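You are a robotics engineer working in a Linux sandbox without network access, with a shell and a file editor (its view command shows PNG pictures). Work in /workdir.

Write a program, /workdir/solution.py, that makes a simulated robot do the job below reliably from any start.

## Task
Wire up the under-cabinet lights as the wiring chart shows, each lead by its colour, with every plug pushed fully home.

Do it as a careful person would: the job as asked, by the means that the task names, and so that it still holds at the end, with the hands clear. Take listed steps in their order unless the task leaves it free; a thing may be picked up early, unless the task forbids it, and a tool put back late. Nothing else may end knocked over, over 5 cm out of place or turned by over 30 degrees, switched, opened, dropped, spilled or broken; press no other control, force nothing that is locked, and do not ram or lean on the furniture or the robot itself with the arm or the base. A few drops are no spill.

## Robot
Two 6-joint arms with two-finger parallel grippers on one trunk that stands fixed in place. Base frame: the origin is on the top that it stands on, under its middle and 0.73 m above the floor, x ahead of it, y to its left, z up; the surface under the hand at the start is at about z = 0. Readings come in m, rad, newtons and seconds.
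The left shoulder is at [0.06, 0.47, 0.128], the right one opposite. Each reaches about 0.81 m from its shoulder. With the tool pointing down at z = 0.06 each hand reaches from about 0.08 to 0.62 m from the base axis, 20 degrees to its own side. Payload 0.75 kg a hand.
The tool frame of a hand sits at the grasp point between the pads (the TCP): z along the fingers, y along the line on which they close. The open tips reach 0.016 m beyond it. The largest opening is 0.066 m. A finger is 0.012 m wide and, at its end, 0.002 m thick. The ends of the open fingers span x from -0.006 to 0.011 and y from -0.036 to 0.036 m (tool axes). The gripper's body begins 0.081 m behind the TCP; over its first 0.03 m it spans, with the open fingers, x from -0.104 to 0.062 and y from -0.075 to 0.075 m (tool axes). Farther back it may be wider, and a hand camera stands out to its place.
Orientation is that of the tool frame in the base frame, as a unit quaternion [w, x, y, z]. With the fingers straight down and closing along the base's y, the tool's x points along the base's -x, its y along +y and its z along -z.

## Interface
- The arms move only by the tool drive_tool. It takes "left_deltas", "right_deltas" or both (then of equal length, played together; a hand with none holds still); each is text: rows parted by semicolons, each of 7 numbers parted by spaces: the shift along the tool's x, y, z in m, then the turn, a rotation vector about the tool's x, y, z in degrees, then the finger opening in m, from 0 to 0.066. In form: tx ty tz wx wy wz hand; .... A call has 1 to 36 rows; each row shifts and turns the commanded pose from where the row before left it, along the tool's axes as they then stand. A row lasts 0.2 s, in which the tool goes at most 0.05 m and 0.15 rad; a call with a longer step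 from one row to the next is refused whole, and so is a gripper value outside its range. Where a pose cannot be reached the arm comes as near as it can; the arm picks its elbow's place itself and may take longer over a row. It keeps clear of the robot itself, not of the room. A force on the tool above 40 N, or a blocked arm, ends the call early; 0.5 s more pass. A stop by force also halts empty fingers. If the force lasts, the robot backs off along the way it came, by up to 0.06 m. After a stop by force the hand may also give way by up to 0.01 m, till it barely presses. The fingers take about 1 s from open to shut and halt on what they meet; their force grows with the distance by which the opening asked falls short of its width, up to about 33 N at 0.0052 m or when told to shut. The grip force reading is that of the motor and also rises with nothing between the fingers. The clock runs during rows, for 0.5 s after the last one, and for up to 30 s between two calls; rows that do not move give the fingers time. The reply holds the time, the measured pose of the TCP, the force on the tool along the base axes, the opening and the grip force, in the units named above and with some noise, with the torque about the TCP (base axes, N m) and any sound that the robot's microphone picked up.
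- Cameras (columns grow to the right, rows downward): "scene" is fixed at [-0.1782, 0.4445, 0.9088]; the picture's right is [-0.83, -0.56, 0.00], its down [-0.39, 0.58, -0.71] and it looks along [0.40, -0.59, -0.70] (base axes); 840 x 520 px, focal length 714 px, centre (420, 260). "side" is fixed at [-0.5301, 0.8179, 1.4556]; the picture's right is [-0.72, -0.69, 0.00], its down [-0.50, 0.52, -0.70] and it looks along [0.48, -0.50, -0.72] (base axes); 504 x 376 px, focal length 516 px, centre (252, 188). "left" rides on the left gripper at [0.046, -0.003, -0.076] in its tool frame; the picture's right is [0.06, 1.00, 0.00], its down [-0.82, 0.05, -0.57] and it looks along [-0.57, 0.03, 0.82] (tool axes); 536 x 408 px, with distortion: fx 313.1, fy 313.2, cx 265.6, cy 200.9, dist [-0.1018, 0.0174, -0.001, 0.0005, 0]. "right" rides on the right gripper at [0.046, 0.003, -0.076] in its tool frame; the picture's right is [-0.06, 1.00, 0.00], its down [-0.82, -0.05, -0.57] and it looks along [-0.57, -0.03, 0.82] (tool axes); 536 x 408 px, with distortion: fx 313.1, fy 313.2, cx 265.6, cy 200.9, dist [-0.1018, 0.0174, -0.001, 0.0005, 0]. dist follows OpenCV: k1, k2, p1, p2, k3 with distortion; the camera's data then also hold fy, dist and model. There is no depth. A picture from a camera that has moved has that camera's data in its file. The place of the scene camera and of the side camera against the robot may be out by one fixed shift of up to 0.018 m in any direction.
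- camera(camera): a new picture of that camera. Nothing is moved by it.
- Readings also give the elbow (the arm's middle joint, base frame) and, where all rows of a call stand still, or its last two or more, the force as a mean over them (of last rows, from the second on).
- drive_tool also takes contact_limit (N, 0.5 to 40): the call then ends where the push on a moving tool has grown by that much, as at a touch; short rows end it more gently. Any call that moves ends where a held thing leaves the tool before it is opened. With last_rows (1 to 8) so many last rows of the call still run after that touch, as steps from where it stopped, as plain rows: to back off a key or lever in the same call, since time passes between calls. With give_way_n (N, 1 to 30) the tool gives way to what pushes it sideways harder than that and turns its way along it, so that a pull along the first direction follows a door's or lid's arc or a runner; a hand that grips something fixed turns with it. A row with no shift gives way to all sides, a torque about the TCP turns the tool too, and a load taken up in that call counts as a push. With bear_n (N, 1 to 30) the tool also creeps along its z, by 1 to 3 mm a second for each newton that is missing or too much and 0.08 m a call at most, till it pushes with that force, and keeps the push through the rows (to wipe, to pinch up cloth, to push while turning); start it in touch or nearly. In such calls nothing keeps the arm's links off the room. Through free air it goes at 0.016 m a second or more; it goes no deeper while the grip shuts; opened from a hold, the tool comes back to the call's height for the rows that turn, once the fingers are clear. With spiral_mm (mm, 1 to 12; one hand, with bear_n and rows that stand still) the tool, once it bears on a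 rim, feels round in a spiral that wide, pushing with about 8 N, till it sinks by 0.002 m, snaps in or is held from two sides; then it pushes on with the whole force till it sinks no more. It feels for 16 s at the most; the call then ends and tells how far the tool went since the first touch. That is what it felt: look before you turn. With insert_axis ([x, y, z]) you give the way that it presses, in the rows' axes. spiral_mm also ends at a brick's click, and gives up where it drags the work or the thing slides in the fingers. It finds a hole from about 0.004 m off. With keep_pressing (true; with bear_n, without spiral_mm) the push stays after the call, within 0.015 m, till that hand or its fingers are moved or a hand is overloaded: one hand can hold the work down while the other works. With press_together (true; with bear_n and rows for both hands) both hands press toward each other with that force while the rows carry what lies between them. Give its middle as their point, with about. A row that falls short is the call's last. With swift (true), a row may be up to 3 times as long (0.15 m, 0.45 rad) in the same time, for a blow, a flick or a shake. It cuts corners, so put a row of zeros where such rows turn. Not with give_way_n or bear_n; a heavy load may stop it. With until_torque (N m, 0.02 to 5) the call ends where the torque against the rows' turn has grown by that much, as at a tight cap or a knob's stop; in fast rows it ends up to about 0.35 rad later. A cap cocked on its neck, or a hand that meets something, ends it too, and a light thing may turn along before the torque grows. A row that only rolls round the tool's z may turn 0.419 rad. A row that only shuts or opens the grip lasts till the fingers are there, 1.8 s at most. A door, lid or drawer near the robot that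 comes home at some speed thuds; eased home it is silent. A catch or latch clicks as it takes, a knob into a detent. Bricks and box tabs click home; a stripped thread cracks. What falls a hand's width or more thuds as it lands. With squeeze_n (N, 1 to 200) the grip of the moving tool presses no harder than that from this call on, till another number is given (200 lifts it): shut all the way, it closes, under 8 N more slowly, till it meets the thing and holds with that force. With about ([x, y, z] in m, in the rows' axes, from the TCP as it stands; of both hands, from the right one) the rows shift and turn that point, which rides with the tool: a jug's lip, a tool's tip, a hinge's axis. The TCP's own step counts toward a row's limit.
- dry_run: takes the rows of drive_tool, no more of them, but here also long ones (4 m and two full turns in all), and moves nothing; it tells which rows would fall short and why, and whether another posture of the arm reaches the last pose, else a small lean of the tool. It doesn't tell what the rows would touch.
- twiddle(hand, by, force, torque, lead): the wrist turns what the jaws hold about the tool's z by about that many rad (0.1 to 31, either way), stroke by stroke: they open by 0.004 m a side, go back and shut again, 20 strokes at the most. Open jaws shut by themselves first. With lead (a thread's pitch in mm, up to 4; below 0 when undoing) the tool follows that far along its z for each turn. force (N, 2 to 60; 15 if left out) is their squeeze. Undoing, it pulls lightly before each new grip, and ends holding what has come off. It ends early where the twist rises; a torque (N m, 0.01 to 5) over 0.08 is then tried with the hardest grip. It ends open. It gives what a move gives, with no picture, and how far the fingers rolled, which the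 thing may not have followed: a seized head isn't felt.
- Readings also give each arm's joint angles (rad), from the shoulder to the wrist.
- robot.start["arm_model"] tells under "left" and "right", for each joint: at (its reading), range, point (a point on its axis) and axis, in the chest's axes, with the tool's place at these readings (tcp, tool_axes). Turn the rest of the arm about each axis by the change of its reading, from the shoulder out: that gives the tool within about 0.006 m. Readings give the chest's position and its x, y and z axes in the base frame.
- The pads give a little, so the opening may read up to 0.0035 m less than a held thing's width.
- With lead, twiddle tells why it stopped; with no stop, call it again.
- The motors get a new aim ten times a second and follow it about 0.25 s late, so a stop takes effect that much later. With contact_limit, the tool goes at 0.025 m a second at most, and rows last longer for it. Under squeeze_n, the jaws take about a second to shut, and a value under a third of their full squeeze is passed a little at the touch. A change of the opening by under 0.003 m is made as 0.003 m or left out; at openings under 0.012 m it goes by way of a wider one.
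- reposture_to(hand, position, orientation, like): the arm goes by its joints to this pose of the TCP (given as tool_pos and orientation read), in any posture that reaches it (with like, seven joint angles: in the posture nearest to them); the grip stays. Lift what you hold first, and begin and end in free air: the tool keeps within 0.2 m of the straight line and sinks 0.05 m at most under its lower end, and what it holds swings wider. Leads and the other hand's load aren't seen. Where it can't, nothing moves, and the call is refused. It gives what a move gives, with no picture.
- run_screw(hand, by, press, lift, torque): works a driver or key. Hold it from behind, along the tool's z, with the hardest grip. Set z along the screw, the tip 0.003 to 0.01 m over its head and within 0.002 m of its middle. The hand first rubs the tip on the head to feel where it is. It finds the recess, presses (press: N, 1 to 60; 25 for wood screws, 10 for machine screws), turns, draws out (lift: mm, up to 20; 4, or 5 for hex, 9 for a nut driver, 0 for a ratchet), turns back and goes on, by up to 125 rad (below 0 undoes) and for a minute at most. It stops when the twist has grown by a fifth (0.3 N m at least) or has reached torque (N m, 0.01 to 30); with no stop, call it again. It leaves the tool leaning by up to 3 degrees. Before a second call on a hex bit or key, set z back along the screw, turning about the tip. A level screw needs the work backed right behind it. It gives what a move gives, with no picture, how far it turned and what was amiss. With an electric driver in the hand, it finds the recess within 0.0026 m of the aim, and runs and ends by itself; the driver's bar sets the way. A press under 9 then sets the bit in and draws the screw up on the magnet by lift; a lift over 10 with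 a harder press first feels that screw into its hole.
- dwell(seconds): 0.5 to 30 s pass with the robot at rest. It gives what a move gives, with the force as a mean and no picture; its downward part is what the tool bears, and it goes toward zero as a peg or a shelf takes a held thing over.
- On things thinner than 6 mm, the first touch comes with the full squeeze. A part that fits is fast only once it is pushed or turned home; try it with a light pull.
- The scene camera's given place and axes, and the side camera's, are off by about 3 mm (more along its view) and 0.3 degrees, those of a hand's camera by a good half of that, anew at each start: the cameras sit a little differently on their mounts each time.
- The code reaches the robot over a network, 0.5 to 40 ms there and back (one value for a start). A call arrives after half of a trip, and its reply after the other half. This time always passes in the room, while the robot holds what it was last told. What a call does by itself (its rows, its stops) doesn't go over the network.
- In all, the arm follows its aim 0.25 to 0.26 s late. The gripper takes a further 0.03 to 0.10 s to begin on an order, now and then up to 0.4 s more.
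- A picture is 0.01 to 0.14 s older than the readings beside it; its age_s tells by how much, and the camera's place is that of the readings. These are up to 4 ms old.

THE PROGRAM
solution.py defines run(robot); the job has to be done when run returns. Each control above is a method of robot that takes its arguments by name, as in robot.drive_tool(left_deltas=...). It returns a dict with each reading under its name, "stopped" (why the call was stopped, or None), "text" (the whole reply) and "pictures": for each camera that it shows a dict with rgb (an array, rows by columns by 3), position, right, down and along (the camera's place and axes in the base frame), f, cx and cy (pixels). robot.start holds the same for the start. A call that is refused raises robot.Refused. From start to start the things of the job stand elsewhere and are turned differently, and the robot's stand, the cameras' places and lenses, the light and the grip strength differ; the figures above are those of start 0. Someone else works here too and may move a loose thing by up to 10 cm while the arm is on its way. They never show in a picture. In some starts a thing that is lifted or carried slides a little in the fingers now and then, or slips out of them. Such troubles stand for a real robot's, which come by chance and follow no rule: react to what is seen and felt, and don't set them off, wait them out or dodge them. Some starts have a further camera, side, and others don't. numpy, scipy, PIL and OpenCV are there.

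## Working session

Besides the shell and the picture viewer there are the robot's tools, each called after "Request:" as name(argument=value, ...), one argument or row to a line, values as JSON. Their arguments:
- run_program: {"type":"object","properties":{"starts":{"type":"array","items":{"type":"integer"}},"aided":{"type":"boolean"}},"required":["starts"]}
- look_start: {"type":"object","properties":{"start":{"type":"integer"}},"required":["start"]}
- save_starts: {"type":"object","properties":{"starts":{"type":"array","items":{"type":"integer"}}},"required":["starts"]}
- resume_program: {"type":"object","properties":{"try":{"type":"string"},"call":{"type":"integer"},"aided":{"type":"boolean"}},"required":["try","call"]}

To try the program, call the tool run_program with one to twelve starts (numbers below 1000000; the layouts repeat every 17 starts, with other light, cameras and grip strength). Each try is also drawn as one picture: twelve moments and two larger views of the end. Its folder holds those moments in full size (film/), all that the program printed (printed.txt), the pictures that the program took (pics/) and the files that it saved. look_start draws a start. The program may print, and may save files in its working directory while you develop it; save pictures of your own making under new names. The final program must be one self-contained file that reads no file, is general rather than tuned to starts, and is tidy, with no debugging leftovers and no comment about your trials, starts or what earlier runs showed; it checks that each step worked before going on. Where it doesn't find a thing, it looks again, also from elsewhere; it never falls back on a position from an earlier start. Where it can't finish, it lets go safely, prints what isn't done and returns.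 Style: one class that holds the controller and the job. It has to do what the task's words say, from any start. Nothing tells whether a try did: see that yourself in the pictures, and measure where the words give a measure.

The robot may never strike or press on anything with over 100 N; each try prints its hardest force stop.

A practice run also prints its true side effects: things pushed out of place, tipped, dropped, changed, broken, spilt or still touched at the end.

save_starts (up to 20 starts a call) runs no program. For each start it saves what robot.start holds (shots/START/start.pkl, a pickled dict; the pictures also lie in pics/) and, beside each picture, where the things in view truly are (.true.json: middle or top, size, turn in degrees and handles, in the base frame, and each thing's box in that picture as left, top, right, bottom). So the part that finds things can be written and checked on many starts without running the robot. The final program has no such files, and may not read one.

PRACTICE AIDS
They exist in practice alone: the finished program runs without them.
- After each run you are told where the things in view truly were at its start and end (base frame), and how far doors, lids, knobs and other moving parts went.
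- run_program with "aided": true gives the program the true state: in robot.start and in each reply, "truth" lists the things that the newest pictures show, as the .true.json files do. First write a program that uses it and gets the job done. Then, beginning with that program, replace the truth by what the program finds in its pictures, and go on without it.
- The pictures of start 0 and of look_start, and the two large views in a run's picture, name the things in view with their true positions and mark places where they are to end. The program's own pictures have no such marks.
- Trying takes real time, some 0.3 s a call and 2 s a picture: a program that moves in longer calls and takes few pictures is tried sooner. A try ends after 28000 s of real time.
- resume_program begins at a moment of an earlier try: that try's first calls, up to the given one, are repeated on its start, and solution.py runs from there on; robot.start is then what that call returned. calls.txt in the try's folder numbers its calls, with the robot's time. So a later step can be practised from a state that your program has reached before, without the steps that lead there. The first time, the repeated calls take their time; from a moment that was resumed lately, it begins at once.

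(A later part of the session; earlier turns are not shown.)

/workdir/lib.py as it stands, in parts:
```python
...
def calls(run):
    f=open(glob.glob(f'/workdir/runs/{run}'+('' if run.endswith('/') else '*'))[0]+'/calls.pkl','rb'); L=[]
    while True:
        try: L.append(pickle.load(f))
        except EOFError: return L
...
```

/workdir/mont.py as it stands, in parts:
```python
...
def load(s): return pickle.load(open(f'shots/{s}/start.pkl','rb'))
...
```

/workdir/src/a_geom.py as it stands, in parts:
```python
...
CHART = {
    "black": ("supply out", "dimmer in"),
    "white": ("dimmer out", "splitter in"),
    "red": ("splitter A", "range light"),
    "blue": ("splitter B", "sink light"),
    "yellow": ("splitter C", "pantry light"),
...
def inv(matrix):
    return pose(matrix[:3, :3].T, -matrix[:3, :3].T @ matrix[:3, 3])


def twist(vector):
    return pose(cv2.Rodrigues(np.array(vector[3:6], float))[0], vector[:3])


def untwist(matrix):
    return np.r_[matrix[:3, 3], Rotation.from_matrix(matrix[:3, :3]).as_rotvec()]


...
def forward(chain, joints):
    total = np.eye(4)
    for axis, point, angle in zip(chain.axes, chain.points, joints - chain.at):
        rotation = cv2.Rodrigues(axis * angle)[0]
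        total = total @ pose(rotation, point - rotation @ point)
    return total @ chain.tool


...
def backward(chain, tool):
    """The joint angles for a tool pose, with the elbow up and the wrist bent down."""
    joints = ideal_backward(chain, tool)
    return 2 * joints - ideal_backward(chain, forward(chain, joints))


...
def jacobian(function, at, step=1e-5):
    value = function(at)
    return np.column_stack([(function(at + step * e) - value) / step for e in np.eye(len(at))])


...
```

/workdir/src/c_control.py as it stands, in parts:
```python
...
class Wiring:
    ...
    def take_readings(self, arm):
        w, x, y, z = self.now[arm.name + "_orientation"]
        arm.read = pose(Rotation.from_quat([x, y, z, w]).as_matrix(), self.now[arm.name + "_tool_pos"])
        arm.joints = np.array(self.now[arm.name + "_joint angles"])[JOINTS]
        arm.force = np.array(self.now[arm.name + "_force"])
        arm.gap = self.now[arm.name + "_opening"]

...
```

```bash
cd /workdir && cat dev/logger.py dev/e1.py dev/e2.py lib.py pv.py
```

```text
import pickle, time
np.set_printoptions(precision=4, suppress=True, linewidth=170)
LOG = open('log.txt', 'w')
def say(*a):
    print(*a, file=LOG, flush=True)
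class Logger:
    def __init__(s, robot):
        s.r = robot; s.start = robot.start; s.Refused = robot.Refused; s.f = open('calls.pkl', 'wb'); s.n = 0; s.truth = robot.start.get('truth')
        pickle.dump(('start', {}, robot.start), s.f)
    def __getattr__(s, name):
        def call(**k):
            o = getattr(s.r, name)(**k); s.n += 1
            pickle.dump((name, k, o), s.f); s.f.flush()
            if o.get('truth'): s.truth = o['truth']
            extra = [l for l in o['text'].split('\n') if not l.startswith(('left_', 'right_', 'chest', 'clock', 'left joints allow', 'right joints allow'))]
            if name != 'camera' and (extra or o['stopped']): say('   call', s.n, name, {a: b for a, b in k.items() if 'deltas' not in a}, o['stopped'], extra)
            return o
        return call
def run(robot):
    r=Logger(robot); w=Wiring(r); w.find_rail(); arm=w.arms['right']
    def look(tag=''):
        v=w.look(arm); x=v.result
        say(r.n,'look',tag,v.located,'share %.2f sup %.0f sur %.1f socks %d'%(x.share,x.support,x.surprise,(x.rows[:,7]>10).sum()//2)); return v
    def mv(T,tag='',**k):
        s=w.move(arm,*T,**k) if isinstance(T,list) else w.move(arm,T,**k); T=T[-1] if isinstance(T,list) else T
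        d=w.tool(arm)@inv(T); say(r.n,'move',tag,s,'err',((w.tool(arm)-T)[:3,3]*1e3).round(1),np.degrees(untwist(d)[3:]).round(1),'F',arm.force,'gap',arm.gap,'lag',(arm.lag*1e3).round().astype(int).tolist())
    def settle(T,tag='',n=4,tol=0.0008):
        for i in range(n):
            if np.linalg.norm((w.tool(arm)-T)[:3,3])<tol: break
            mv(T,tag)
    for T in (tool_pose((-.08,-.15,.2),0,15),tool_pose((-.08,.1,.2),0,20),tool_pose((-.07,.03,.11),0,35)):
        mv(T); look()
    def truth(colour):
        r.camera(camera='scene'); out=[]
        for t in r.truth:
            if t['name']==colour+' plug':
                P=w.base(arm.state)@pose(turn('z',t['yaw']+90),t['centre']); out.append(P)
        return sorted(out,key=lambda P:-P[1,3])
    def infit(v,colour,mean):
        cov=np.diag(np.r_[.003,.002,.003,.01,.04,.01]**2); M=inv(w.mount(arm))@mean
        v.hidden=finger_mask(v,w.mount(arm),arm.gap,1)*0
        res=fit(v,lambda s:M@twist(s),np.zeros(6),cov,lambda seen,reach:match_plug(v,seen,reach,colour),(10,6,4,2))
        say('   in hand',(res.state[:3]*1e3).round(1),np.degrees(res.state[3:]).round(1),'share %.2f sup %.0f'%(res.share,res.support))
        return mean@twist(res.state)
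    say(r.start['truth'][0])
    for colour,k,socket,method in (('blue',0,'splitter B','spiral'),('blue',1,'sink light','plain'),('yellow',0,'splitter C','bear'),('yellow',1,'pantry light','spiral')):
        tilt=25 if socket!='pantry light' else 15
        Ps=truth(colour); say(colour,[(P[:3,3],round(heading(P))) for P in Ps]); P=Ps[0] if k==0 else min(Ps,key=lambda P:P[2,3])
        G=grasp(tilt)
        mv([shifted(w.tool(arm),[0,0,max(0,.09-w.tool(arm)[2,3])]),shifted(P@G,[0,0,.07]),shifted(P@G,[0,0,.025])],'hover',opening=0.04)
        v=look('hover')
        x0=np.r_[P[:2,3],heading(P)]
        res=fit(v,lambda s:inv(v.pose)@lying(*s),x0,np.diag([.01,.01,10])**2,lambda seen,reach:match_plug(v,seen,reach,colour),(16,10,6,4,2))
        say('   plug',res.state-x0,res.share,res.support); P=lying(*res.state)
        mv(shifted(P@G,[0,0,.015]),'low',opening=0.026); settle(shifted(P@G,[0,0,.015]),'low',2,.0015)
        mv(P@G,'down',step=.01); settle(P@G,'down',2,.0015); look('down')
        w.grip(arm,0); say('gap',arm.gap,w.now['right_gripper_force']); v=look('gripped'); held=infit(v,colour,inv(G))
        S=pose(place=SOCKETS[socket]-TIP)
        mv([shifted(w.tool(arm),[0,0,.05]),shifted(S@inv(held),[-.02,0,.03]),shifted(S@inv(held),[-.012,0,0])],'carry',step=.025)
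        for d in (.006,.003):
            v=look('pre'); held=infit(v,colour,held)
            T=shifted(S@inv(held),[-d,0,0]); mv(T,'align'); settle(T,'align')
        v=look('pre'); held=infit(v,colour,held); say('   tip',(apply(w.tool(arm)@held,TIP)-SOCKETS[socket])*1e3)
        ax=w.tool(arm)[0,:3]
        def rep(s): say(r.n,method,s,'tip',((apply(w.tool(arm)@held,TIP)-SOCKETS[socket])*1e3).round(1),'F',arm.force,'gap',arm.gap)
        if method=='spiral':
            rep(w.drive(arm,[arm.command]*3,bear_n=25,spiral_mm=4,insert_axis=[float(a) for a in ax]))
        elif method=='bear':
            for f in (8,16,25): rep(w.drive(arm,[arm.command]*6,bear_n=f,insert_axis=[float(a) for a in ax]))
        else:
            for i in range(9):
                s=w.drive(arm,[arm.command@pose(place=ax*.003)]*2); rep(s)
                if s: break
        v=look('in'); held=infit(v,colour,held); rep('after')
        w.filled[socket]=colour
        w.grip(arm,.026); rep('opened'); look('open'); arm.command=arm.command
        mv(shifted(w.tool(arm),[-.005,0,.04]),'up',step=.015,opening=.03); w.grip(arm,.05); look('up')
    r.camera(camera='scene')
def run(robot):
    r=Logger(robot); w=Wiring(r); w.find_rail(); arm=w.arms['right']
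    def look(tag=''):
        v=w.look(arm); x=v.result
        say(r.n,'look',tag,v.located,'share %.2f sup %.0f sur %.1f socks %d'%(x.share,x.support,x.surprise,(x.rows[:,7]>10).sum()//2)); return v
    for T in (tool_pose((-.08,-.12,.2),0,15),tool_pose((-.08,.14,.2),0,20),tool_pose((-.07,.03,.11),0,35)):
        w.move(arm,T); look()
    for y in np.linspace(-.28,.34,5):
        T=w.viewpoint(arm,(-.19,y),.18); say(y,T[:3,3]); w.move(arm,T); look('station')
    for t in r.start['truth']:
        if t['name'] in('white plug','black plug'):
            P=apply(w.base(arm.state),t['centre']); T=w.viewpoint(arm,P,.1)
            if T is not None and T[1,3]<.34: w.move(arm,T); look('close')
# dev: loads the program's sources as a module namespace
import pickle,time,sys,glob,os
for _f in sorted(glob.glob('/workdir/src/[a-y]_*.py')): exec(compile(open(_f).read(),_f,'exec'))
np.set_printoptions(precision=4,suppress=True,linewidth=170)
def draw(view,res=None,scale=2,label=None,rot=True):
    im=cv2.resize(np.ascontiguousarray(view.rgb[:,:,::-1]).astype(np.uint8),None,fx=scale,fy=scale,interpolation=cv2.INTER_CUBIC)
    for r in ([] if res is None else res if isinstance(res,list) else [res]):
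        for row,a in zip(r.rows,r.agree):
            p=tuple(((row[3:5]+.5)*scale-.5).round().astype(int)); cv2.circle(im,p,4 if row[7]>10 else 1,(0,255,0) if a else (0,0,255),1)
    if rot: im=np.ascontiguousarray(im[::-1,::-1])
    if label is not None: cv2.putText(im,str(label),(5,20),0,.6,(0,255,255),2)
    return im
def sheet(ims,name='v/s.png',cols=3):
    h=max(i.shape[0] for i in ims); w=max(i.shape[1] for i in ims); cols=min(cols,len(ims))
    S=np.zeros(((len(ims)+cols-1)//cols*h,cols*w,3),np.uint8)
    for k,i in enumerate(ims): S[k//cols*h:k//cols*h+i.shape[0],k%cols*w:k%cols*w+i.shape[1]]=i
    cv2.imwrite(name,S)
def calls(run):
    f=open(glob.glob(f'/workdir/runs/{run}'+('' if run.endswith('/') else '*'))[0]+'/calls.pkl','rb'); L=[]
    while True:
        try: L.append(pickle.load(f))
        except EOFError: return L
def pic(L,i,scale=1,crop=None):
    c,p=list(L[i][2]['pictures'].items())[0]; im=p['rgb'][:,:,::-1]
    if c in('left','right'): im=im[::-1,::-1]
    if crop: im=im[crop[1]:crop[3],crop[0]:crop[2]]
    im=cv2.resize(np.ascontiguousarray(im),None,fx=scale,fy=scale,interpolation=cv2.INTER_CUBIC if scale>1 else cv2.INTER_AREA)
    cv2.putText(im,str(i),(5,20),0,.6,(0,255,255),2); return im
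def replay_views(run):
    """views with poses, by running the program's look() on the logged calls"""
    L=calls(run); rb=Record(start=L[0][2]); w=Wiring(rb); w.find_rail(); V={}
    for i,e in enumerate(L):
        if 'right_tool_pos' in e[2]:
            w.now=e[2]
            for a in w.arms.values(): w.take_readings(a)
        if e[0]=='camera' and e[1]['camera'] in w.arms:
            rb.camera=lambda camera:e[2]; V[i]=w.look(w.arms[e[1]['camera']])
    return L,w,V
# python3 pv.py RUN "range(a,b)" scale cols [crop]
from lib import *
L=calls(sys.argv[1]); sel=eval(sys.argv[2]); sc=float(sys.argv[3]); cols=int(sys.argv[4]); crop=eval(sys.argv[5]) if len(sys.argv)>5 else None
I=[i for i in sel if 0<i<len(L) and L[i][0]=='camera']; print(I)
sheet([pic(L,i,sc,crop) for i in I],cols=cols)
```

```bash
cd /workdir && cat runs/004_start0/log.txt | cut -c1-230 | head -90; ls runs; cat t6.py t5.py
```

```text
1 move  None err [0.1 1.5 2.8] [ 0.6 -0.2 -0.3] F [0.4 0.  4. ] gap 0.0659 lag [[1, 3, 0, -9, -3, -3], [1, 3, 6, 0, 0, 0]]
2 look  True share 0.90 sup 233 sur 1.3 socks 3
3 move  None err [-0.1 -3.3 -2. ] [-0.7  0.   0.1] F [-4.3 -5.6 -1.9] gap 0.0659 lag [[1, 3, -10, -3, -3, -3], [2, 5, 6, 0, -2, 4]]
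4 look  True share 0.85 sup 391 sur 0.9 socks 8
5 move  None err [-1.4  0.9 -5.8] [-0.9  0.8 -0.1] F [ 4.2  7.1 -0.2] gap 0.0659 lag [[-4, -14, -10, -10, -14, -3], [2, 5, 12, 0, -2, 9]]
6 look  True share 0.83 sup 273 sur 0.5 socks 6
{'name': 'black lead', 'centre': [0.325, -0.023, 0.003], 'corners': [[0.393, -0.013, 0.006], [0.284, -0.009, 0.002], [0.279, -0.036, 0.002], [0.362, -0.055, 0.006]], 'top_z': 0.006}
blue [(array([-0.0585,  0.0492,  0.0061]), 17), (array([-0.0438, -0.0006,  0.0061]), 17)]
8 move hover None err [6.  4.6 6. ] [ 0.8 -0.8  0.1] F [1.1 1.7 3.2] gap 0.0399 lag [[-4, -14, -10, -10, -14, -3], [2, 5, 12, 0, -2, 9]]
9 look hover True share 0.91 sup 130 sur 0.5 socks 3
   plug [ 0.0035 -0.0083 -1.7812] 0.6891891891891891 102.0
10 move low None err [ 0.1 -1.8 -1.1] [-0.2 -0.2  0.2] F [-0.6  1.2  3.6] gap 0.026 lag [[-2, -14, -10, 0, -8, -3], [2, 6, 6, 0, -2, 6]]
11 move low None err [0.6 0.6 0.1] [0.1 0.1 0. ] F [-5.3 -5.9 -0.1] gap 0.026 lag [[-2, -14, -7, -7, -8, 4], [4, 4, 6, -7, -2, 6]]
12 move down None err [1.4 0.7 1.3] [-0.   0.1  0.1] F [1.  0.9 4. ] gap 0.026 lag [[-2, -14, -7, -18, -15, 4], [6, 3, 14, -7, -2, 20]]
13 move down None err [0.2 0.6 0.1] [-0.  -0.2 -0.2] F [ 6.5  5.  -0.8] gap 0.026 lag [[-2, -15, -7, -5, -15, 4], [3, 3, 14, -5, -2, 4]]
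14 look down True share 0.86 sup 48 sur 0.6 socks 1
gap 0.0107 32.6
16 look gripped True share 0.94 sup 39 sur 0.2 socks 1
   in hand [ 2.7  0.6 -2. ] [-0.  -1.9  0.1] share 1.00 sup 135
17 move carry None err [0.9 0.4 8.6] [ 0.3 -0.6 -0.1] F [-4.4 -3.8  1. ] gap 0.0107 lag [[-3, -15, -7, -6, -15, 4], [3, 3, 14, -5, -2, 6]]
18 look pre True share 0.76 sup 63 sur 0.5 socks 1
   in hand [ 0.4 -0.  -0.3] [-0.  -0.5  0.2] share 0.99 sup 132
19 move align None err [ 1.1 -0.5  0.3] [-0.2 -0.3  0.1] F [-5.4 -4.2  0.3] gap 0.0107 lag [[-3, -15, -7, -6, -15, 0], [3, 3, 14, 5, 0, 6]]
20 move align None err [0.5 0.1 0.1] [ 0.1  0.  -0.3] F [-4.5 -4.8 -0.7] gap 0.0107 lag [[-3, -15, -5, -6, -15, -4], [3, 3, 14, 4, 0, 6]]
21 look pre True share 0.67 sup 25 sur 0.4 socks 0
   in hand [ 0.1 -0.  -0.1] [-0.  -0.3  0. ] share 0.99 sup 131
22 move align None err [-0.3 -0.  -0.2] [ 0.1  0.4 -0.2] F [-5.3 -5.5  1. ] gap 0.0107 lag [[-1, -15, -2, -7, -15, 4], [3, 2, 14, -7, -6, 6]]
23 look pre True share 0.76 sup 29 sur 0.2 socks 0
   in hand [ 0.  -0.  -0.1] [-0.  -0.4  0. ] share 0.94 sup 128
   tip [-3.6347 -0.1073 -0.3558]
   call 24 drive_tool {'bear_n': 25, 'spiral_mm': 4, 'insert_axis': [-0.9270779518686123, 0.008693020652738668, 0.3747677981777931]} stopped in row 3 (right hand): it sank and bears again, or is held from two sides; the commanded 
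24 spiral stopped in row 3 (right hand): it sank and bears again, or is held from two sides; the commanded pose is now the measured one tip [12.4  1.1 -3.3] F [-1.8 -2.2  0.2] gap 0.0109
25 look in True share 0.54 sup 57 sur 0.2 socks 1
   in hand [-1.1  0.1  1. ] [ 0.1 -3.5 -0.9] share 0.92 sup 126
25 spiral after tip [11.   0.5 -0.6] F [-1.8 -2.2  0.2] gap 0.0109
26 spiral opened tip [11.   0.2 -0.6] F [-2.2 -2.2 -0.7] gap 0.0258
27 look open True share 0.60 sup 62 sur 0.1 socks 1
28 move up None err [-0.3 -0.9 -1.6] [-0.2 -0.4  0.1] F [ 0.9  0.4 -6.3] gap 0.0298 lag [[-1, -14, -11, -7, -15, -5], [1, 2, 14, 5, 4, 6]]
30 look up True share 0.67 sup 182 sur 0.2 socks 4
blue [(array([-0.0179,  0.0282,  0.0259]), 1), (array([-0.0445, -0.0012,  0.0059]), 17)]
32 move hover None err [ 1.2 -0.4  7.8] [ 0.6 -1.2  0.5] F [ 1.7 -0.4  3.9] gap 0.0399 lag [[-1, -14, -11, -7, -15, -5], [3, 9, 14, 5, 4, 6]]
33 look hover True share 0.84 sup 63 sur 0.5 socks 1
   plug [ 0.0036 -0.008  -1.3129] 0.7808219178082192 114.0
34 move low None err [-1.5  0.2 -1.7] [-0.1 -0.3  0.3] F [0.3 2.2 3.9] gap 0.0258 lag [[-5, -14, -11, 7, -4, -5], [3, 9, 5, 7, 4, -5]]
35 move low None err [ 1.5 -0.8  0.7] [ 0.   0.4 -0.2] F [-4.7 -4.7 -0.3] gap 0.0258 lag [[1, -14, -3, -10, -4, 12], [3, 9, 5, -10, -4, 12]]
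36 move low None err [ 0.7 -0.3  0.8] [ 0.1 -0.1 -0.1] F [ 6.5  4.2 -2.7] gap 0.0258 lag [[1, -13, -3, -10, -4, 11], [4, 9, 6, -10, -4, 11]]
37 move down None err [-0.5 -0.4  0.3] [ 0.2 -0.1  0.1] F [0.2 0.9 4.4] gap 0.0258 lag [[1, -13, -3, -13, 1, 11], [5, 12, 2, -10, 1, 16]]
38 look down False share 0.88 sup 17 sur 0.5 socks 0
gap 0.0107 33.3
40 look gripped False share 0.70 sup 7 sur 0.3 socks 0
   in hand [ 2.8  0.4 -2.2] [-0.  -2.1  0.1] share 1.00 sup 136
41 move carry None err [1.4 2.1 8.7] [ 0.6 -0.9 -0.4] F [2.1 1.2 3.6] gap 0.0107 lag [[-4, -13, -3, -13, -8, 6], [5, 12, 7, -10, 1, 16]]
42 look pre True share 0.74 sup 60 sur 0.3 socks 1
   in hand [ 0.5  0.  -0.4] [-0.  -0.3  0.2] share 1.00 sup 130
43 move align None err [-1.6 -1.6 -2.6] [-0.2  0.3  0. ] F [-5.8 -3.6  0.3] gap 0.0107 lag [[-1, -13, -10, -13, -8, 9], [5, 9, 7, -10, 4, 16]]
44 move align None err [-0.1  1.1  1.1] [ 0.  -0.2 -0.2] F [ 1.4 -0.8 -4.9] gap 0.0107 lag [[-1, -11, -9, -3, -8, 3], [0, 9, 7, -3, 2, 3]]
45 move align None err [1.4 2.4 1.3] [ 0.5 -0.5 -0.2] F [-3.5 -1.7  2.6] gap 0.0107 lag [[-5, -11, -9, -3, 0, -10], [0, 10, 7, 1, 2, 3]]
46 move align None err [-0.1 -1.4 -0.9] [-0.   0.2  0.4] F [0.5 0.3 1.1] gap 0.0107 lag [[1, -11, -9, -10, 0, 12], [1, 10, 5, -10, 4, 12]]
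47 move align None err [ 0.2 -0.6 -0.2] [-0.1  0.  -0.2] F [-5.2 -2.9  0. ] gap 0.0107 lag [[1, -11, -8, -7, 0, 7], [2, 10, 5, -7, 2, 7]]
48 look pre True share 0.82 sup 57 sur 0.4 socks 1
   in hand [-0.   0.1  0.1] [0.  0.1 0.1] share 0.96 sup 126
49 move align None err [-0.3  0.2 -0.8] [-0.1  0.2 -0.3] F [-5.5 -2.7 -0.1] gap 0.0107 lag [[-1, -11, -6, -7, -4, -3], [2, 7, 5, -5, -4, 7]]
50 move align None err [0.2 0.4 0.3] [-0.2 -0.1  0.2] F [ 7.3  3.3 -2.1] gap 0.0107 lag [[-3, -11, -6, 1, -4, -5], [2, 7, 5, 1, -4, 7]]
51 look pre True share 0.77 sup 28 sur 0.1 socks 0
   in hand [-0. -0.  0.] [-0.  -0.3 -0. ] share 1.00 sup 130
   tip [-3.114   0.3007  0.5321]
52 plain None tip [-2.5 -0.9  0.4] F [-1.5  0.9 -1.4] gap 0.0107
53 plain None tip [-0.8 -1.   1.7] F [-5.6 -1.3 -0.2] gap 0.0107
54 plain None tip [ 2.2 -0.2  2.7] F [-7.8 -2.5  0.4] gap 0.0107
55 plain None tip [ 3.9 -0.   1.2] F [-9.2 -3.6 -1.6] gap 0.0107
56 plain None tip [5.4 0.1 1. ] F [-11.5  -5.2   0.5] gap 0.0107
57 plain None tip [ 5.9 -0.   0.7] F [-17.4  -4.8   3.9] gap 0.0107
58 plain None tip [6.9 0.3 0.4] F [-22.6  -6.5   7.8] gap 0.0107
59 plain None tip [ 9.8  0.1 -0.3] F [-20.3  -5.4   6.4] gap 0.0107
   call 60 drive_tool {} None ['heard: snap']
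60 plain None tip [11.3  0.2 -0.5] F [-24.8  -7.7   8.9] gap 0.0107
61 look in True share 0.62 sup 84 sur 0.5 socks 2
   in hand [-0.5  0.   0.1] [ 0.1  0.  -0.4] share 0.94 sup 126
61 plain after tip [10.4  0.1 -0.2] F [-24.8  -7.7   8.9] gap 0.0107
62 plain opened tip [18.3 -0.2  3.1] F [-8.  -1.6  2.9] gap 0.026
63 look open True share 0.51 sup 85 sur 0.2 socks 2
64 move up None err [ 0.5 -0.4 -2.2] [-0.   0.1  0. ] F [ 1.  -0.6 -4.7] gap 0.03 lag [[-3, -16, -7, 1, -4, -3], [4, 7, 5, 1, 1, 7]]
66 look up True share 0.63 sup 110 sur 0.5 socks 2
yellow [(array([-0.1368, -0.0393,  0.0059]), -7), (array([-0.1429, -0.0914,  0.0059]), -7)]
68 move hover None err [1.  0.7 7.9] [ 0.9 -0.8 -0.4] F [1.1 0.8 4.3] gap 0.0399 lag [[-3, -16, -7, 0, -8, -3], [4, 8, 7, 1, 1, 7]]
69 look hover True share 0.77 sup 71 sur 0.8 socks 1
   plug [ 0.0027 -0.0061 -1.5748] 0.9722222222222222 140.0
70 move low None err [ 0.3  0.  -0.8] [ 0.3 -0.1 -0.2] F [-0.5  1.   3.1] gap 0.026 lag [[-1, -16, -7, 4, -2, -3], [4, 7, 5, 4, 1, -3]]
71 move down None err [0.7 1.  3. ] [0.2 0.  0.2] F [-2.5 -0.1 11.2] gap 0.0262 lag [[-1, -16, -7, -9, -7, -3], [5, 15, 10, 4, 1, 16]]
72 move down None err [0.4 1.4 1.9] [ 0.4 -0.5  0.4] F [-4.5 -0.9 16.1] gap 0.0267 lag [[-1, -16, -7, -1, -2, -3], [2, 21, 7, 4, 1, 11]]
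002_start0
003_start0
003_start1
003_start5
003_start8
004_start0
005_start1
005_start10
005_start13
005_start15
005_start2
005_start3
005_start5
005_start7
from lib import *
D=pickle.load(open('views005.pkl','rb')); S=[]; ims=[]
for r,(tr,B,V) in D.items():
    best={}
    for i,v in V.items():
        if i<8: continue
        t0=time.time(); tb=table_map(v); t1=time.time()
        for c in CHART:
            for f in find_plugs(tb,c):
                T=[(np.linalg.norm(apply(B,t['centre'])[:2]-f.pose[:2,3]),k,t) for k,t in enumerate(tr) if t['name']==c+' plug']; d,k,t=min(T,key=lambda x:x[0])
                dy=(heading(f.pose)-t['yaw']-90+180)%360-180
                ok=d<.02 and abs(dy)<20
                S.append((ok,f.score,0,f.shown,f.bare,d*1e3,dy,c,r[-2:],i))
                if ok and i<=16: best[k]=max(best.get(k,0),f.score)
        if i==12:
            im=sum(tb.leads[c][...,None]*np.array(b) for c,b in zip(CHART,[(120,0,120),(255,255,255),(0,0,255),(255,0,0),(0,255,255)]))+tb.bare[...,None]*60
            ims.append(np.clip(im,0,255).astype(np.uint8)[::-1,::-1][:,130:650])
    print(r,len(best),np.round(sorted(best.values()),2),'%.2f %.2f'%(t1-t0,time.time()-t1))
for s in sorted([s for s in S if s[0] and s[3]>.85],key=lambda s:s[1])[:14]: print('ok',np.round(s[1:7],2),s[7:])
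for s in sorted([s for s in S if not s[0] and s[3]>.75],key=lambda s:-s[1])[:25]: print('BAD',np.round(s[1:7],2),s[7:])
sheet(ims,cols=4)
from lib import *
D={}
for r in sorted(glob.glob('runs/005_*')):
    L,w,V=replay_views(os.path.basename(r)+'/'); D[r]=(L[0][2]['truth'],w.base(w.arms['right'].state),V)
pickle.dump(D,open('views005.pkl','wb'))
ims=[]
for r in list(D)[:4]:
    for i in (8,10,12,16,20): ims.append(draw(D[r][2][i],None,.75,r[-2:]+' '+str(i)))
sheet(ims,cols=5)
```

View /workdir/start0/pics/000_scene.png

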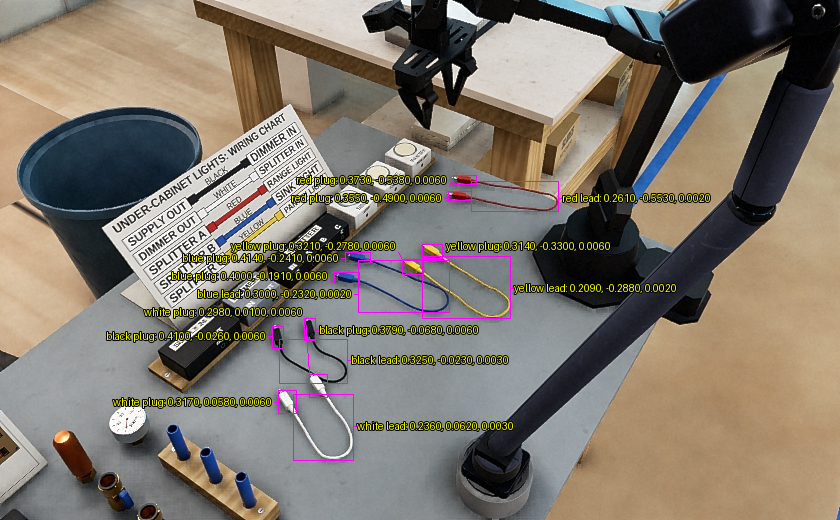

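```bash
cd /workdir && cat > t10.py <<'EOF'
from lib import *
import json
for s in range(17):
    f=glob.glob(f'shots/{s}/**/*scene*.true.json',recursive=True)[0]
    T=json.load(open(f))
    if s==0:
        print(type(T), (T.keys() if isinstance(T,dict) else '')); 
    T=T['things'] if isinstance(T,dict) and 'things' in T else T
    if s==0: print(sorted(set(t['name'] for t in T)))
    out=[]
    for c in CHART:
        P=[t for t in T if t['name']==c+' plug']
        out.append(c[:3]+' '+' '.join('(%d,%d,%d)'%(t['centre'][0]*1e3,t['centre'][1]*1e3,(t['yaw']+270)%360-180) for t in P))
    print(s,' '.join(out))
EOF
python3 t10.py; cat runs/004_start0/log.txt | cut -c1-200 | sed -n '90,150p'
```

```text
<class 'dict'> dict_keys(['time_s', 'things'])
['black lead', 'black plug', 'blue lead', 'blue plug', 'hot water header', 'red lead', 'red plug', 'white lead', 'white plug', 'yellow lead', 'yellow plug']
0 bla (410,-26,-37) (379,-68,-37) whi (317,58,-22) (298,10,-22) red (355,-490,21) (373,-538,21) blu (400,-191,16) (414,-241,16) yel (321,-278,-8) (314,-330,-8)
1 bla (298,-90,35) (328,-133,35) whi (381,60,-24) (360,12,-24) red (389,-412,10) (398,-463,10) blu (418,-83,-3) (415,-135,-3) yel (326,-325,-23) (305,-373,-23)
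2 bla (381,-95,5) (385,-147,5) whi (271,32,-12) (260,-19,-12) red (367,-482,18) (384,-531,18) blu (365,-221,-30) (339,-266,-30) yel (430,-250,-14) (417,-300,-14)
3 bla (401,45,1) (402,-7,1) whi (427,145,-9) (418,94,-9) red (405,-438,-3) (403,-490,-3) blu (355,-167,34) (384,-210,34) yel (371,-276,28) (396,-321,28)
4 bla (392,-69,2) (394,-121,2) whi (423,13,-3) (421,-39,-3) red (394,-488,35) (424,-530,35) blu (364,-214,4) (367,-266,4) yel (296,-273,13) (307,-324,13)
5 bla (349,-88,-40) (316,-128,-40) whi (381,115,-2) (379,63,-2) red (386,-420,4) (389,-472,4) blu (379,-186,-25) (357,-233,-25) yel (406,-279,9) (413,-330,9)
6 bla (392,-35,-8) (384,-86,-8) whi (364,95,17) (380,45,17) red (328,-370,-27) (300,-415,-27) blu (384,-136,-22) (365,-185,-22) yel (317,-225,8) (321,-276,6)
7 bla (324,-155,-8) (316,-207,-8) whi (387,-29,8) (394,-81,8) red (391,-417,19) (408,-467,19) blu (416,-137,16) (430,-187,16) yel (413,-315,-10) (404,-366,-10)
8 bla (370,-30,-35) (340,-72,-35) whi (425,90,-18) (409,40,-18) red (407,-476,-38) (376,-517,-38) blu (388,-152,-8) (381,-203,-8) yel (426,-250,-16) (412,-300,-16)
9 bla (426,-58,0) (426,-110,0) whi (353,71,9) (361,19,9) red (428,-431,-26) (398,-471,-36) blu (337,-146,39) (369,-186,39) yel (386,-282,9) (396,-315,8)
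10 bla (319,-105,-32) (292,-149,-32) whi (340,25,-21) (321,-24,-21) red (377,-491,31) (404,-535,31) blu (402,-65,12) (413,-116,12) yel (297,-294,2) (299,-346,2)
11 bla (388,-39,32) (415,-84,32) whi (271,46,-24) (249,-1,-24) red (416,-430,-30) (390,-475,-30) blu (385,-209,-21) (367,-258,-21) yel (400,-313,-18) (383,-363,-18)
12 bla (369,-10,29) (393,-55,29) whi (354,95,5) (359,43,5) red (409,-449,-27) (381,-493,-21) blu (353,-170,35) (383,-213,35) yel (367,-353,9) (376,-405,9)
13 bla (316,-115,-4) (313,-167,-4) whi (389,92,20) (407,43,20) red (410,-496,30) (436,-541,30) blu (421,-173,2) (422,-225,2) yel (431,-344,-24) (410,-391,-24)
14 bla (321,-98,-19) (304,-147,-19) whi (396,-2,19) (413,-51,19) red (404,-462,-24) (383,-509,-25) blu (402,-107,-7) (396,-158,-7) yel (409,-336,-3) (380,-379,-11)
15 bla (399,-80,-18) (384,-130,-17) whi (281,35,15) (294,-15,15) red (429,-441,-29) (408,-491,-25) blu (428,-179,-37) (397,-221,-37) yel (353,-323,30) (376,-373,27)
16 bla (313,-117,-1) (312,-169,-1) whi (333,38,-4) (329,-14,-4) red (432,-411,0) (432,-463,0) blu (415,-160,-33) (386,-204,-33) yel (377,-260,-6) (371,-311,-6)
72 move down None err [0.4 1.4 1.9] [ 0.4 -0.5  0.4] F [-4.5 -0.9 16.1] gap 0.0267 lag [[-1, -16, -7, -1, -2, -3], [2, 21, 7, 4, 1, 11]]
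73 move down None err [0.5 1.5 1.5] [-0.2 -0.1  0.2] F [-11.3  -8.   16. ] gap 0.0267 lag [[-5, -16, 0, -1, -7, 2], [2, 22, 7, 2, -7, 11]]
74 look down True share 0.72 sup 24 sur 0.5 socks 0
gap 0.0109 33.5
76 look gripped False share 0.50 sup 3 sur 0.1 socks 0
   in hand [-1.4  0.3 -2.6] [-0.  -1.7  0.3] share 0.89 sup 125
77 move carry None err [-1.1 -2.7 -6.3] [-0.1  0.7 -0.1] F [-3.7 -1.7  1.9] gap 0.0107 lag [[-5, -16, -8, -5, -7, 2], [2, 22, 7, 2, 3, 11]]
78 look pre True share 0.55 sup 39 sur 0.5 socks 1
   in hand [ 0.7 -0.1 -0.4] [-0.1 -0.4 -0.1] share 0.94 sup 133
79 move align None err [-0.2 -2.1 -5.3] [-0.3  0.4 -0.6] F [-6.6 -3.9  0.4] gap 0.0107 lag [[-3, -16, -10, -5, -7, -10], [2, 9, 7, 7, 5, 11]]
80 move align None err [0.2 0.1 1.1] [-0.2  0.1  0.2] F [ 0.7 -0.9 -6. ] gap 0.0107 lag [[-3, -15, -6, -5, -7, -1], [3, 9, 7, 4, -1, 11]]
81 move align None err [0.7 0.1 1.1] [ 0.  -0.2 -0.2] F [ 7.5  5.  -2.2] gap 0.0107 lag [[-3, -15, -6, -2, -9, -1], [3, 9, 9, 4, -1, 6]]
82 move align None err [-1.5  0.7 -1.7] [0.3 0.1 0.3] F [0.4 0.9 2.9] gap 0.0107 lag [[-3, -15, -6, -2, 2, 4], [3, 10, 3, -2, 2, 6]]
83 move align None err [-0.5 -0.3 -1.4] [-0.2  0.2 -0.5] F [-5.1 -4.7  0.2] gap 0.0107 lag [[-3, -15, -4, 2, -4, -6], [0, 5, 3, 2, -4, -6]]
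84 look pre True share 0.51 sup 48 sur 0.6 socks 1
   in hand [ 0.1 -0.   0.1] [-0.1 -0.1 -0. ] share 0.97 sup 136
85 move align None err [-1.6 -0.6 -0.7] [-0.1 -0.  -0.2] F [-5.7 -3.5  1.2] gap 0.0107 lag [[-6, -15, -10, 2, -5, -19], [0, 7, 3, 10, -4, -6]]
86 move align None err [ 0.1 -0.3  0.4] [0.4 0.2 0.2] F [-5.1 -3.7  1.3] gap 0.0107 lag [[0, -15, -12, -6, 2, 0], [0, 10, 3, -6, 2, 0]]
87 look pre False share 0.48 sup 51 sur 0.7 socks 1
   in hand [-0.1  0.   0. ] [-0.  -0.1 -0. ] share 0.99 sup 138
   tip [-3.1318  0.2839  0.4279]
88 bear None tip [6.  0.3 0.5] F [-15.9  -7.8   5.2] gap 0.0107
   call 89 drive_tool {'bear_n': 16, 'insert_axis': [-0.9225724888933751, -0.003989485050665209, 0.3858031709902284]} None ['heard: snap']
89 bear None tip [10.8  0.3 -0.9] F [-23.5 -10.9  11.8] gap 0.0107
   call 90 drive_tool {'bear_n': 25, 'insert_axis': [-0.9225724888933751, -0.003989485050665209, 0.3858031709902284]} stopped in row 4 (right hand): the force on the tool passed its limit at 40 N (the
90 bear stopped in row 4 (right hand): the force on the tool passed its limit at 40 N (the readings are from after the stop); the commanded pose is now the measured one tip [11.   0.3 -1.7] F [-0.7  0
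91 look in False share 0.46 sup 51 sur 0.4 socks 1
   in hand [-0.6  0.   0.4] [ 0.2 -3.1 -0.3] share 0.99 sup 139
91 bear after tip [10.3  0.5  0. ] F [-0.7  0.3  3.2] gap 0.0107
   call 92 drive_tool {} None ['stops so far: 1, the hardest at 40 N']
92 bear opened tip [11.5  0.8  0.4] F [3.  2.4 1.1] gap 0.0258
93 look open False share 0.42 sup 53 sur 0.3 socks 1
   call 94 drive_tool {} None ['stops so far: 1, the hardest at 40 N']
94 move up None err [ 2.9 -1.6  1.4] [ 0.1 -0.3 -0. ] F [ 0.2 -0.1 -5.9] gap 0.0298 lag [[0, -15, -8, -6, 2, 5], [6, 10, 3, -4, 4, 5]]
   call 95 drive_tool {} None ['stops so far: 1, the hardest at 40 N']
96 look up True share 0.63 sup 91 sur 0.5 socks 1
yellow [(array([-0.0174, -0.0113,  0.026 ]), 1), (array([-0.1278, -0.1151,  0.006 ]), -49)]
   call 98 drive_tool {} None ['stops so far: 1, the hardest at 40 N']
98 move hover None err [2.1 0.4 6.7] [ 0.6 -1.4  0.3] F [1.1 1.  4.3] gap 0.0399 lag [[0, -15, -8, -6, 2, 4], [6, 10, 3, 1, 9, 5]]
99 look hover True share 0.72 sup 88 sur 0.8 socks 2
   plug [ 0.0016 -0.0063 -0.4347] 1.0 147.89469766701728
   call 100 drive_tool {} None ['stops so far: 1, the hardest at 40 N']
100 move low None err [0.5 0.6 0.8] [ 0.1 -0.2  0.1] F [0.5 0.3 4.2] gap 0.0258 lag [[-1, -15, -8, -5, 2, 0], [6, 12, 4, 1, 9, 5]]
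   call 101 drive_tool {} None ['stops so far: 1, the hardest at 40 N']
101 move down None err [ 0.9 -0.8  0.2] [-0.2 -0.2 -0.2] F [ 0.8  0.9 11.8] gap 0.0252 lag [[0, -15, -8, 2, 2, -3], [6, 11, 4, 2, 9, -3]]
102 look down True share 0.65 sup 47 sur 0.3 socks 1
   call 103 drive_tool {} None ['stops so far: 1, the hardest at 40 N']
gap 0.0107 33.2
104 look gripped True share 0.76 sup 41 sur 0.1 socks 1
   in hand [-0.3 -0.2 -1.4] [ 0.1 -2.   0. ] share 0.88 sup 117
   call 105 drive_tool {} None ['stops so far: 1, the hardest at 40 N']
105 move carry None err [-1.1  2.8 -2.9] [0.9 0.  0.1] F [-6.9 -0.4  0.9] gap 0.0107 lag [[0, -15, -16, -26, 2, -3], [6, 11, 4, 2, 10, 19]]
106 look pre True share 0.61 sup 34 sur 0.2 socks 1
   in hand [ 0.6  0.1 -0.7] [-0.1 -0.9 -0.1] share 0.99 sup 143
   call 107 drive_tool {} None ['stops so far: 1, the hardest at 40 N']
107 move align None err [ 0.5  1.5 -1.5] [ 0.1 -0.   0.2] F [-7.7  1.3 -0.1] gap 0.0107 lag [[0, -15, -17, -28, 2, -3], [3, 7, 4, 2, 15, 21]]
   call 108 drive_tool {} None ['stops so far: 1, the hardest at 40 N']
108 move align None err [0.7 0.3 1.4] [-0.  -0.  -0.1] F [ 0.8  0.8 -5.6] gap 0.0107 lag [[-2, -13, -13, -25, 2, -3], [3, 7, 4, 2, 10, 15]]
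   call 109 drive_tool {} None ['stops so far: 1, the hardest at 40 N']
109 move align None err [-0.7  3.7 -1. ] [ 1.  -0.1  0. ] F [0.9 0.5 2.9] gap 0.0107 lag [[-2, -13, -13, -26, 6, 14], [3, 7, -1, -26, 10, 15]]
   call 110 drive_tool {} None ['stops so far: 1, the hardest at 40 N']
```

```bash
cd /workdir && ls runs/004_start0 runs/004_start0/film; ls runs/004_start0/pics | head -5; head -5 runs/004_start0/calls.txt | cut -c1-200; python3 - <<'EOF'
from lib import *
L=calls('004'); print(L[60][2]['text']); print(L[90][2]['text'][:900]); print(L[0][2]['arm_model']['right']['range'])
for s in (0,3,5,9,12):
    S=pickle.load(open(f'shots/{s}/start.pkl','rb')); print(S['left_tool_pos'],S['right_tool_pos'],list(S['pictures']))
EOF
du -sh runs; df -h . | tail -1; nproc
```

```text
runs/004_start0:
calls.pkl
calls.txt
film
film.png
log.txt
pics
printed.txt
solution.py

runs/004_start0/film:
00_0s.png
01_8s.png
02_19s.png
03_34s.png
04_46s.png
05_57s.png
06_64s.png
07_75s.png
08_87s.png
09_95s.png
10_124s.png
11_128s.png
000_left.json
000_left.png
000_right.json
000_right.png
000_scene.json
1 4.2 s drive_tool
2 4.2 s camera
3 6.8 s drive_tool
4 6.8 s camera
5 8.3 s drive_tool
clock: 59.8
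left_tool_pos: [0.3956, 0.4707, 0.2032]
left_orientation: [-0.005, 0.002, 1.0, 0.002]
left_force: [0.4, 0.6, 0.1]
left_wrist_torque: [0.03, 0.03, 0.0]
left_opening: 0.0659
left_gripper_force: 0.0
left_joint angles: [0.0, -0.068, 0.0, 1.733, -0.003, 1.487, -0.003]
left_elbow: [0.099, 0.47, 0.431]
right_tool_pos: [0.4376, -0.3283, 0.0394]
right_orientation: [0.185, 0.024, 0.982, 0.014]
right_force: [-24.8, -7.7, 8.9]
right_wrist_torque: [0.05, -0.3, 0.01]
right_opening: 0.0107
right_gripper_force: 33.5
right_joint angles: [0.424, 0.148, 0.0, 2.11, -0.253, 0.55, 0.667]
right_elbow: [0.1537, -0.4279, 0.416]
right joints allow a turn about the tool's z of: [2.269, -3.665]
chest position: [0.0, 0.0002, 0.1281]
chest axes: [[1.0, 0.0, 0.0001], [0.0, 1.0, -0.0001], [-0.0001, 0.0001, 1.0]]
heard: snap
clock: 85.3
left_tool_pos: [0.3956, 0.4707, 0.2032]
left_orientation: [-0.005, 0.002, 1.0, 0.002]
left_force: [-0.1, -0.1, -0.1]
left_mean force: [0.13, 0.19, -0.07]
left_wrist_torque: [-0.01, 0.02, 0.01]
left_opening: 0.0659
left_gripper_force: 0.1
left_joint angles: [0.0, -0.068, 0.0, 1.733, -0.003, 1.487, -0.003]
left_elbow: [0.099, 0.47, 0.431]
right_tool_pos: [0.4416, -0.2551, 0.038]
right_orientation: [0.172, 0.019, 0.985, 0.012]
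right_force: [-0.7, 0.3, 3.2]
right_mean force: [-27.51, -13.18, 13.39]
right_wrist_torque: [-0.01, 0.03, -0.08]
right_opening: 0.0107
right_gripper_force: 32.7
right_joint angles: [0.593, 0.264, 0.0, 1.936, -0.291, 0.663, 0.836]
right_elbow: [0.173, -0.3936, 0.4022]
right joints allow a turn about the tool's z of: [2.094, -3.84]
chest position: [0.0, 0.0002, 0.1281]
chest axes: [[1.0, 0.0001, 0.0001], [-0.0001, 1.0, 0.0], [-0.0001, 0.0, 1.0]]
stops so far
[[-3.05433, 3.05433], [-1.81514, 1.22173], [0.0, 0.0], [0.03491, 3.10669], [-3.05433, 3.05433], [-1.8326, 2.19911], [-3.05433, 3.05433]]
[0.3954, 0.4709, 0.2033] [0.2895, -0.3016, 0.3268] ['scene', 'right', 'left', 'side']
[0.3963, 0.4705, 0.251] [0.3204, -0.3066, 0.2569] ['scene', 'right', 'left', 'side']
[0.3968, 0.4702, 0.2748] [0.3679, -0.4089, 0.2805] ['scene', 'right', 'left', 'side']
[0.3955, 0.4704, 0.2037] [0.2978, -0.3302, 0.3327] ['scene', 'right', 'left', 'side']
[0.3948, 0.4694, 0.2028] [0.2651, -0.323, 0.3511] ['scene', 'right', 'left', 'side']
442M	runs
/dev/vda        252G  3.1G   79G   4% /
2
```

```bash
cd /workdir && cat > t11.py <<'EOF'
from lib import *
for run in sys.argv[1:]:
  L=calls(run); w=Wiring(Record(start=L[0][2]))
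  for name,arm in w.arms.items():
    D=[];T=[]; valid=True
    for i,(n,k,o) in enumerate(L[1:],1):
        if n!='drive_tool' or name+'_deltas' not in k: continue
        for row in k[name+'_deltas'].split(';'):
            v=np.array(row.split(),float); arm.command=arm.command@twist(np.r_[v[:3],np.radians(v[3:6])])
        w.now=o; w.take_readings(arm)
        if 'bear_n' in k: valid=False
        if 'now the measured' in o['text']: arm.command=arm.read; valid=True; continue
        if not valid: continue
        q=backward(arm.chain,arm.read); T0=forward(arm.chain,q)
        J=jacobian(lambda q:np.r_[forward(arm.chain,q)[:3,3],untwist(forward(arm.chain,q)@inv(T0))[3:]],q)
        T.append(-J.T@np.r_[arm.force,o[name+'_wrist_torque']]); D.append(backward(arm.chain,arm.command)-q)
    D=np.array(D);T=np.array(T)
    if len(D)<10: continue
    print(run,name,len(D))
    for j in range(6):
        A=np.c_[D[:,j],np.ones(len(D))]; c=np.linalg.lstsq(A,T[:,j],rcond=None)[0]
        print(' ',j,'K %.0f off %.2f (zero at %.4f) resid %.2f  tau sd %.2f  d sd %.4f'%(c[0],c[1],-c[1]/c[0],(A@c-T[:,j]).std(),T[:,j].std(),D[:,j].std()))
    import matplotlib; matplotlib.use('Agg'); import matplotlib.pyplot as plt
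    f,ax=plt.subplots(2,3,figsize=(12,6))
    for j in range(6): ax.flat[j].plot(D[:,j],T[:,j],'.')
    plt.savefig('v/s.png',dpi=70)
EOF
python3 t11.py 004
```

```text
004 right 71
  0 K 41 off 0.00 (zero at -0.0000) resid 0.32  tau sd 0.36  d sd 0.0042
  1 K 105 off -0.10 (zero at 0.0009) resid 1.00  tau sd 1.47  d sd 0.0102
  2 K 227 off 0.02 (zero at -0.0001) resid 0.95  tau sd 2.25  d sd 0.0090
  3 K 1 off -0.03 (zero at 0.0383) resid 0.17  tau sd 0.17  d sd 0.0095
  4 K 24 off -0.50 (zero at 0.0213) resid 1.06  tau sd 1.07  d sd 0.0068
  5 K -1 off -0.00 (zero at -0.0006) resid 0.04  tau sd 0.04  d sd 0.0086Traceback (most recent call last):
  File "/workdir/t11.py", line 23, in <module>
    import matplotlib; matplotlib.use('Agg'); import matplotlib.pyplot as plt
    ^^^^^^^^^^^^^^^^^
ModuleNotFoundError: No module named 'matplotlib'
```

```bash
cd /workdir && sed -i '/matplotlib/d;/plt\./d;/ax.flat/d' t11.py && cat >> t11.py <<'EOF'
    k=np.argsort(-np.abs(T[:,2]))[:12]
    for i in sorted(k): print(i,(D[i]*1e3).round(1),T[i].round(2))
    for i in range(30,36): print(i,(D[i]*1e3).round(1),T[i].round(2))
EOF
python3 t11.py 004
```

```text
004 right 71
  0 K 41 off 0.00 (zero at -0.0000) resid 0.32  tau sd 0.36  d sd 0.0042
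  1 K 105 off -0.10 (zero at 0.0009) resid 1.00  tau sd 1.47  d sd 0.0102
  2 K 227 off 0.02 (zero at -0.0001) resid 0.95  tau sd 2.25  d sd 0.0090
  3 K 1 off -0.03 (zero at 0.0383) resid 0.17  tau sd 0.17  d sd 0.0095
  4 K 24 off -0.50 (zero at 0.0213) resid 1.06  tau sd 1.07  d sd 0.0068
  5 K -1 off -0.00 (zero at -0.0006) resid 0.04  tau sd 0.04  d sd 0.0086
5 [ 3.8  4.3 -6.9 -6.6 -1.5  4.2] [ 0.44 -0.61 -2.8  -0.09 -1.26  0.04]
7 [  2.8 -15.1  14.4  -5.4 -14.5   4.4] [ 0.23  0.33  2.67  0.22  1.08 -0.06]
8 [  2.1 -11.4   6.8  -3.7  -5.9   4.9] [-0.61  0.61  2.69  0.13  1.19  0.01]
32 [ -4.    8.  -13.6  -1.8   5.6  -4.8] [-0.29 -0.35 -2.75 -0.15 -1.2   0.08]
33 [ -5.1   5.  -12.3  -8.2  -0.4   1.7] [-0.05 -1.32 -4.03 -0.25 -1.69  0.03]
34 [ -5.9   6.6 -12.6 -15.3  -6.5   7.2] [ 0.22 -0.73 -4.44 -0.19 -2.1   0.05]
35 [-10.2  10.7 -18.5 -10.9  -9.   -2.4] [-0.69  0.18 -5.37 -0.48 -2.73  0.  ]
36 [-12.6  12.8 -20.2 -15.8 -14.8  -2.4] [-0.76  1.28 -6.22 -0.58 -3.47 -0.04]
37 [-12.1  11.7 -21.7 -15.2 -12.1  -0.8] [-0.78  0.77 -5.86 -0.55 -3.28 -0.04]
38 [-15.4  14.4 -26.4  -9.1 -12.   -9. ] [-0.61  1.59 -6.75 -0.51 -3.81 -0.  ]
61 [-0.3 10.9  4.4  1.6  1.7 -3.3] [-0.04  3.29  2.8   0.27 -0.03 -0.06]
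64 [  2.9   7.  -16.6 -27.8  15.1  21.4] [-0.14 -0.5  -2.77 -0.01 -1.29 -0.02]
30 [-2.8 -3.1 -5.9  3.2 -0.7 -7.1] [-0.48 -0.89 -1.04 -0.14 -0.47  0.02]
31 [ -3.5   4.9 -13.4   2.9   4.4  -8.1] [-0.29 -0.67 -2.29 -0.19 -1.09  0.02]
32 [ -4.    8.  -13.6  -1.8   5.6  -4.8] [-0.29 -0.35 -2.75 -0.15 -1.2   0.08]
33 [ -5.1   5.  -12.3  -8.2  -0.4   1.7] [-0.05 -1.32 -4.03 -0.25 -1.69  0.03]
34 [ -5.9   6.6 -12.6 -15.3  -6.5   7.2] [ 0.22 -0.73 -4.44 -0.19 -2.1   0.05]
35 [-10.2  10.7 -18.5 -10.9  -9.   -2.4] [-0.69  0.18 -5.37 -0.48 -2.73  0.  ]
```

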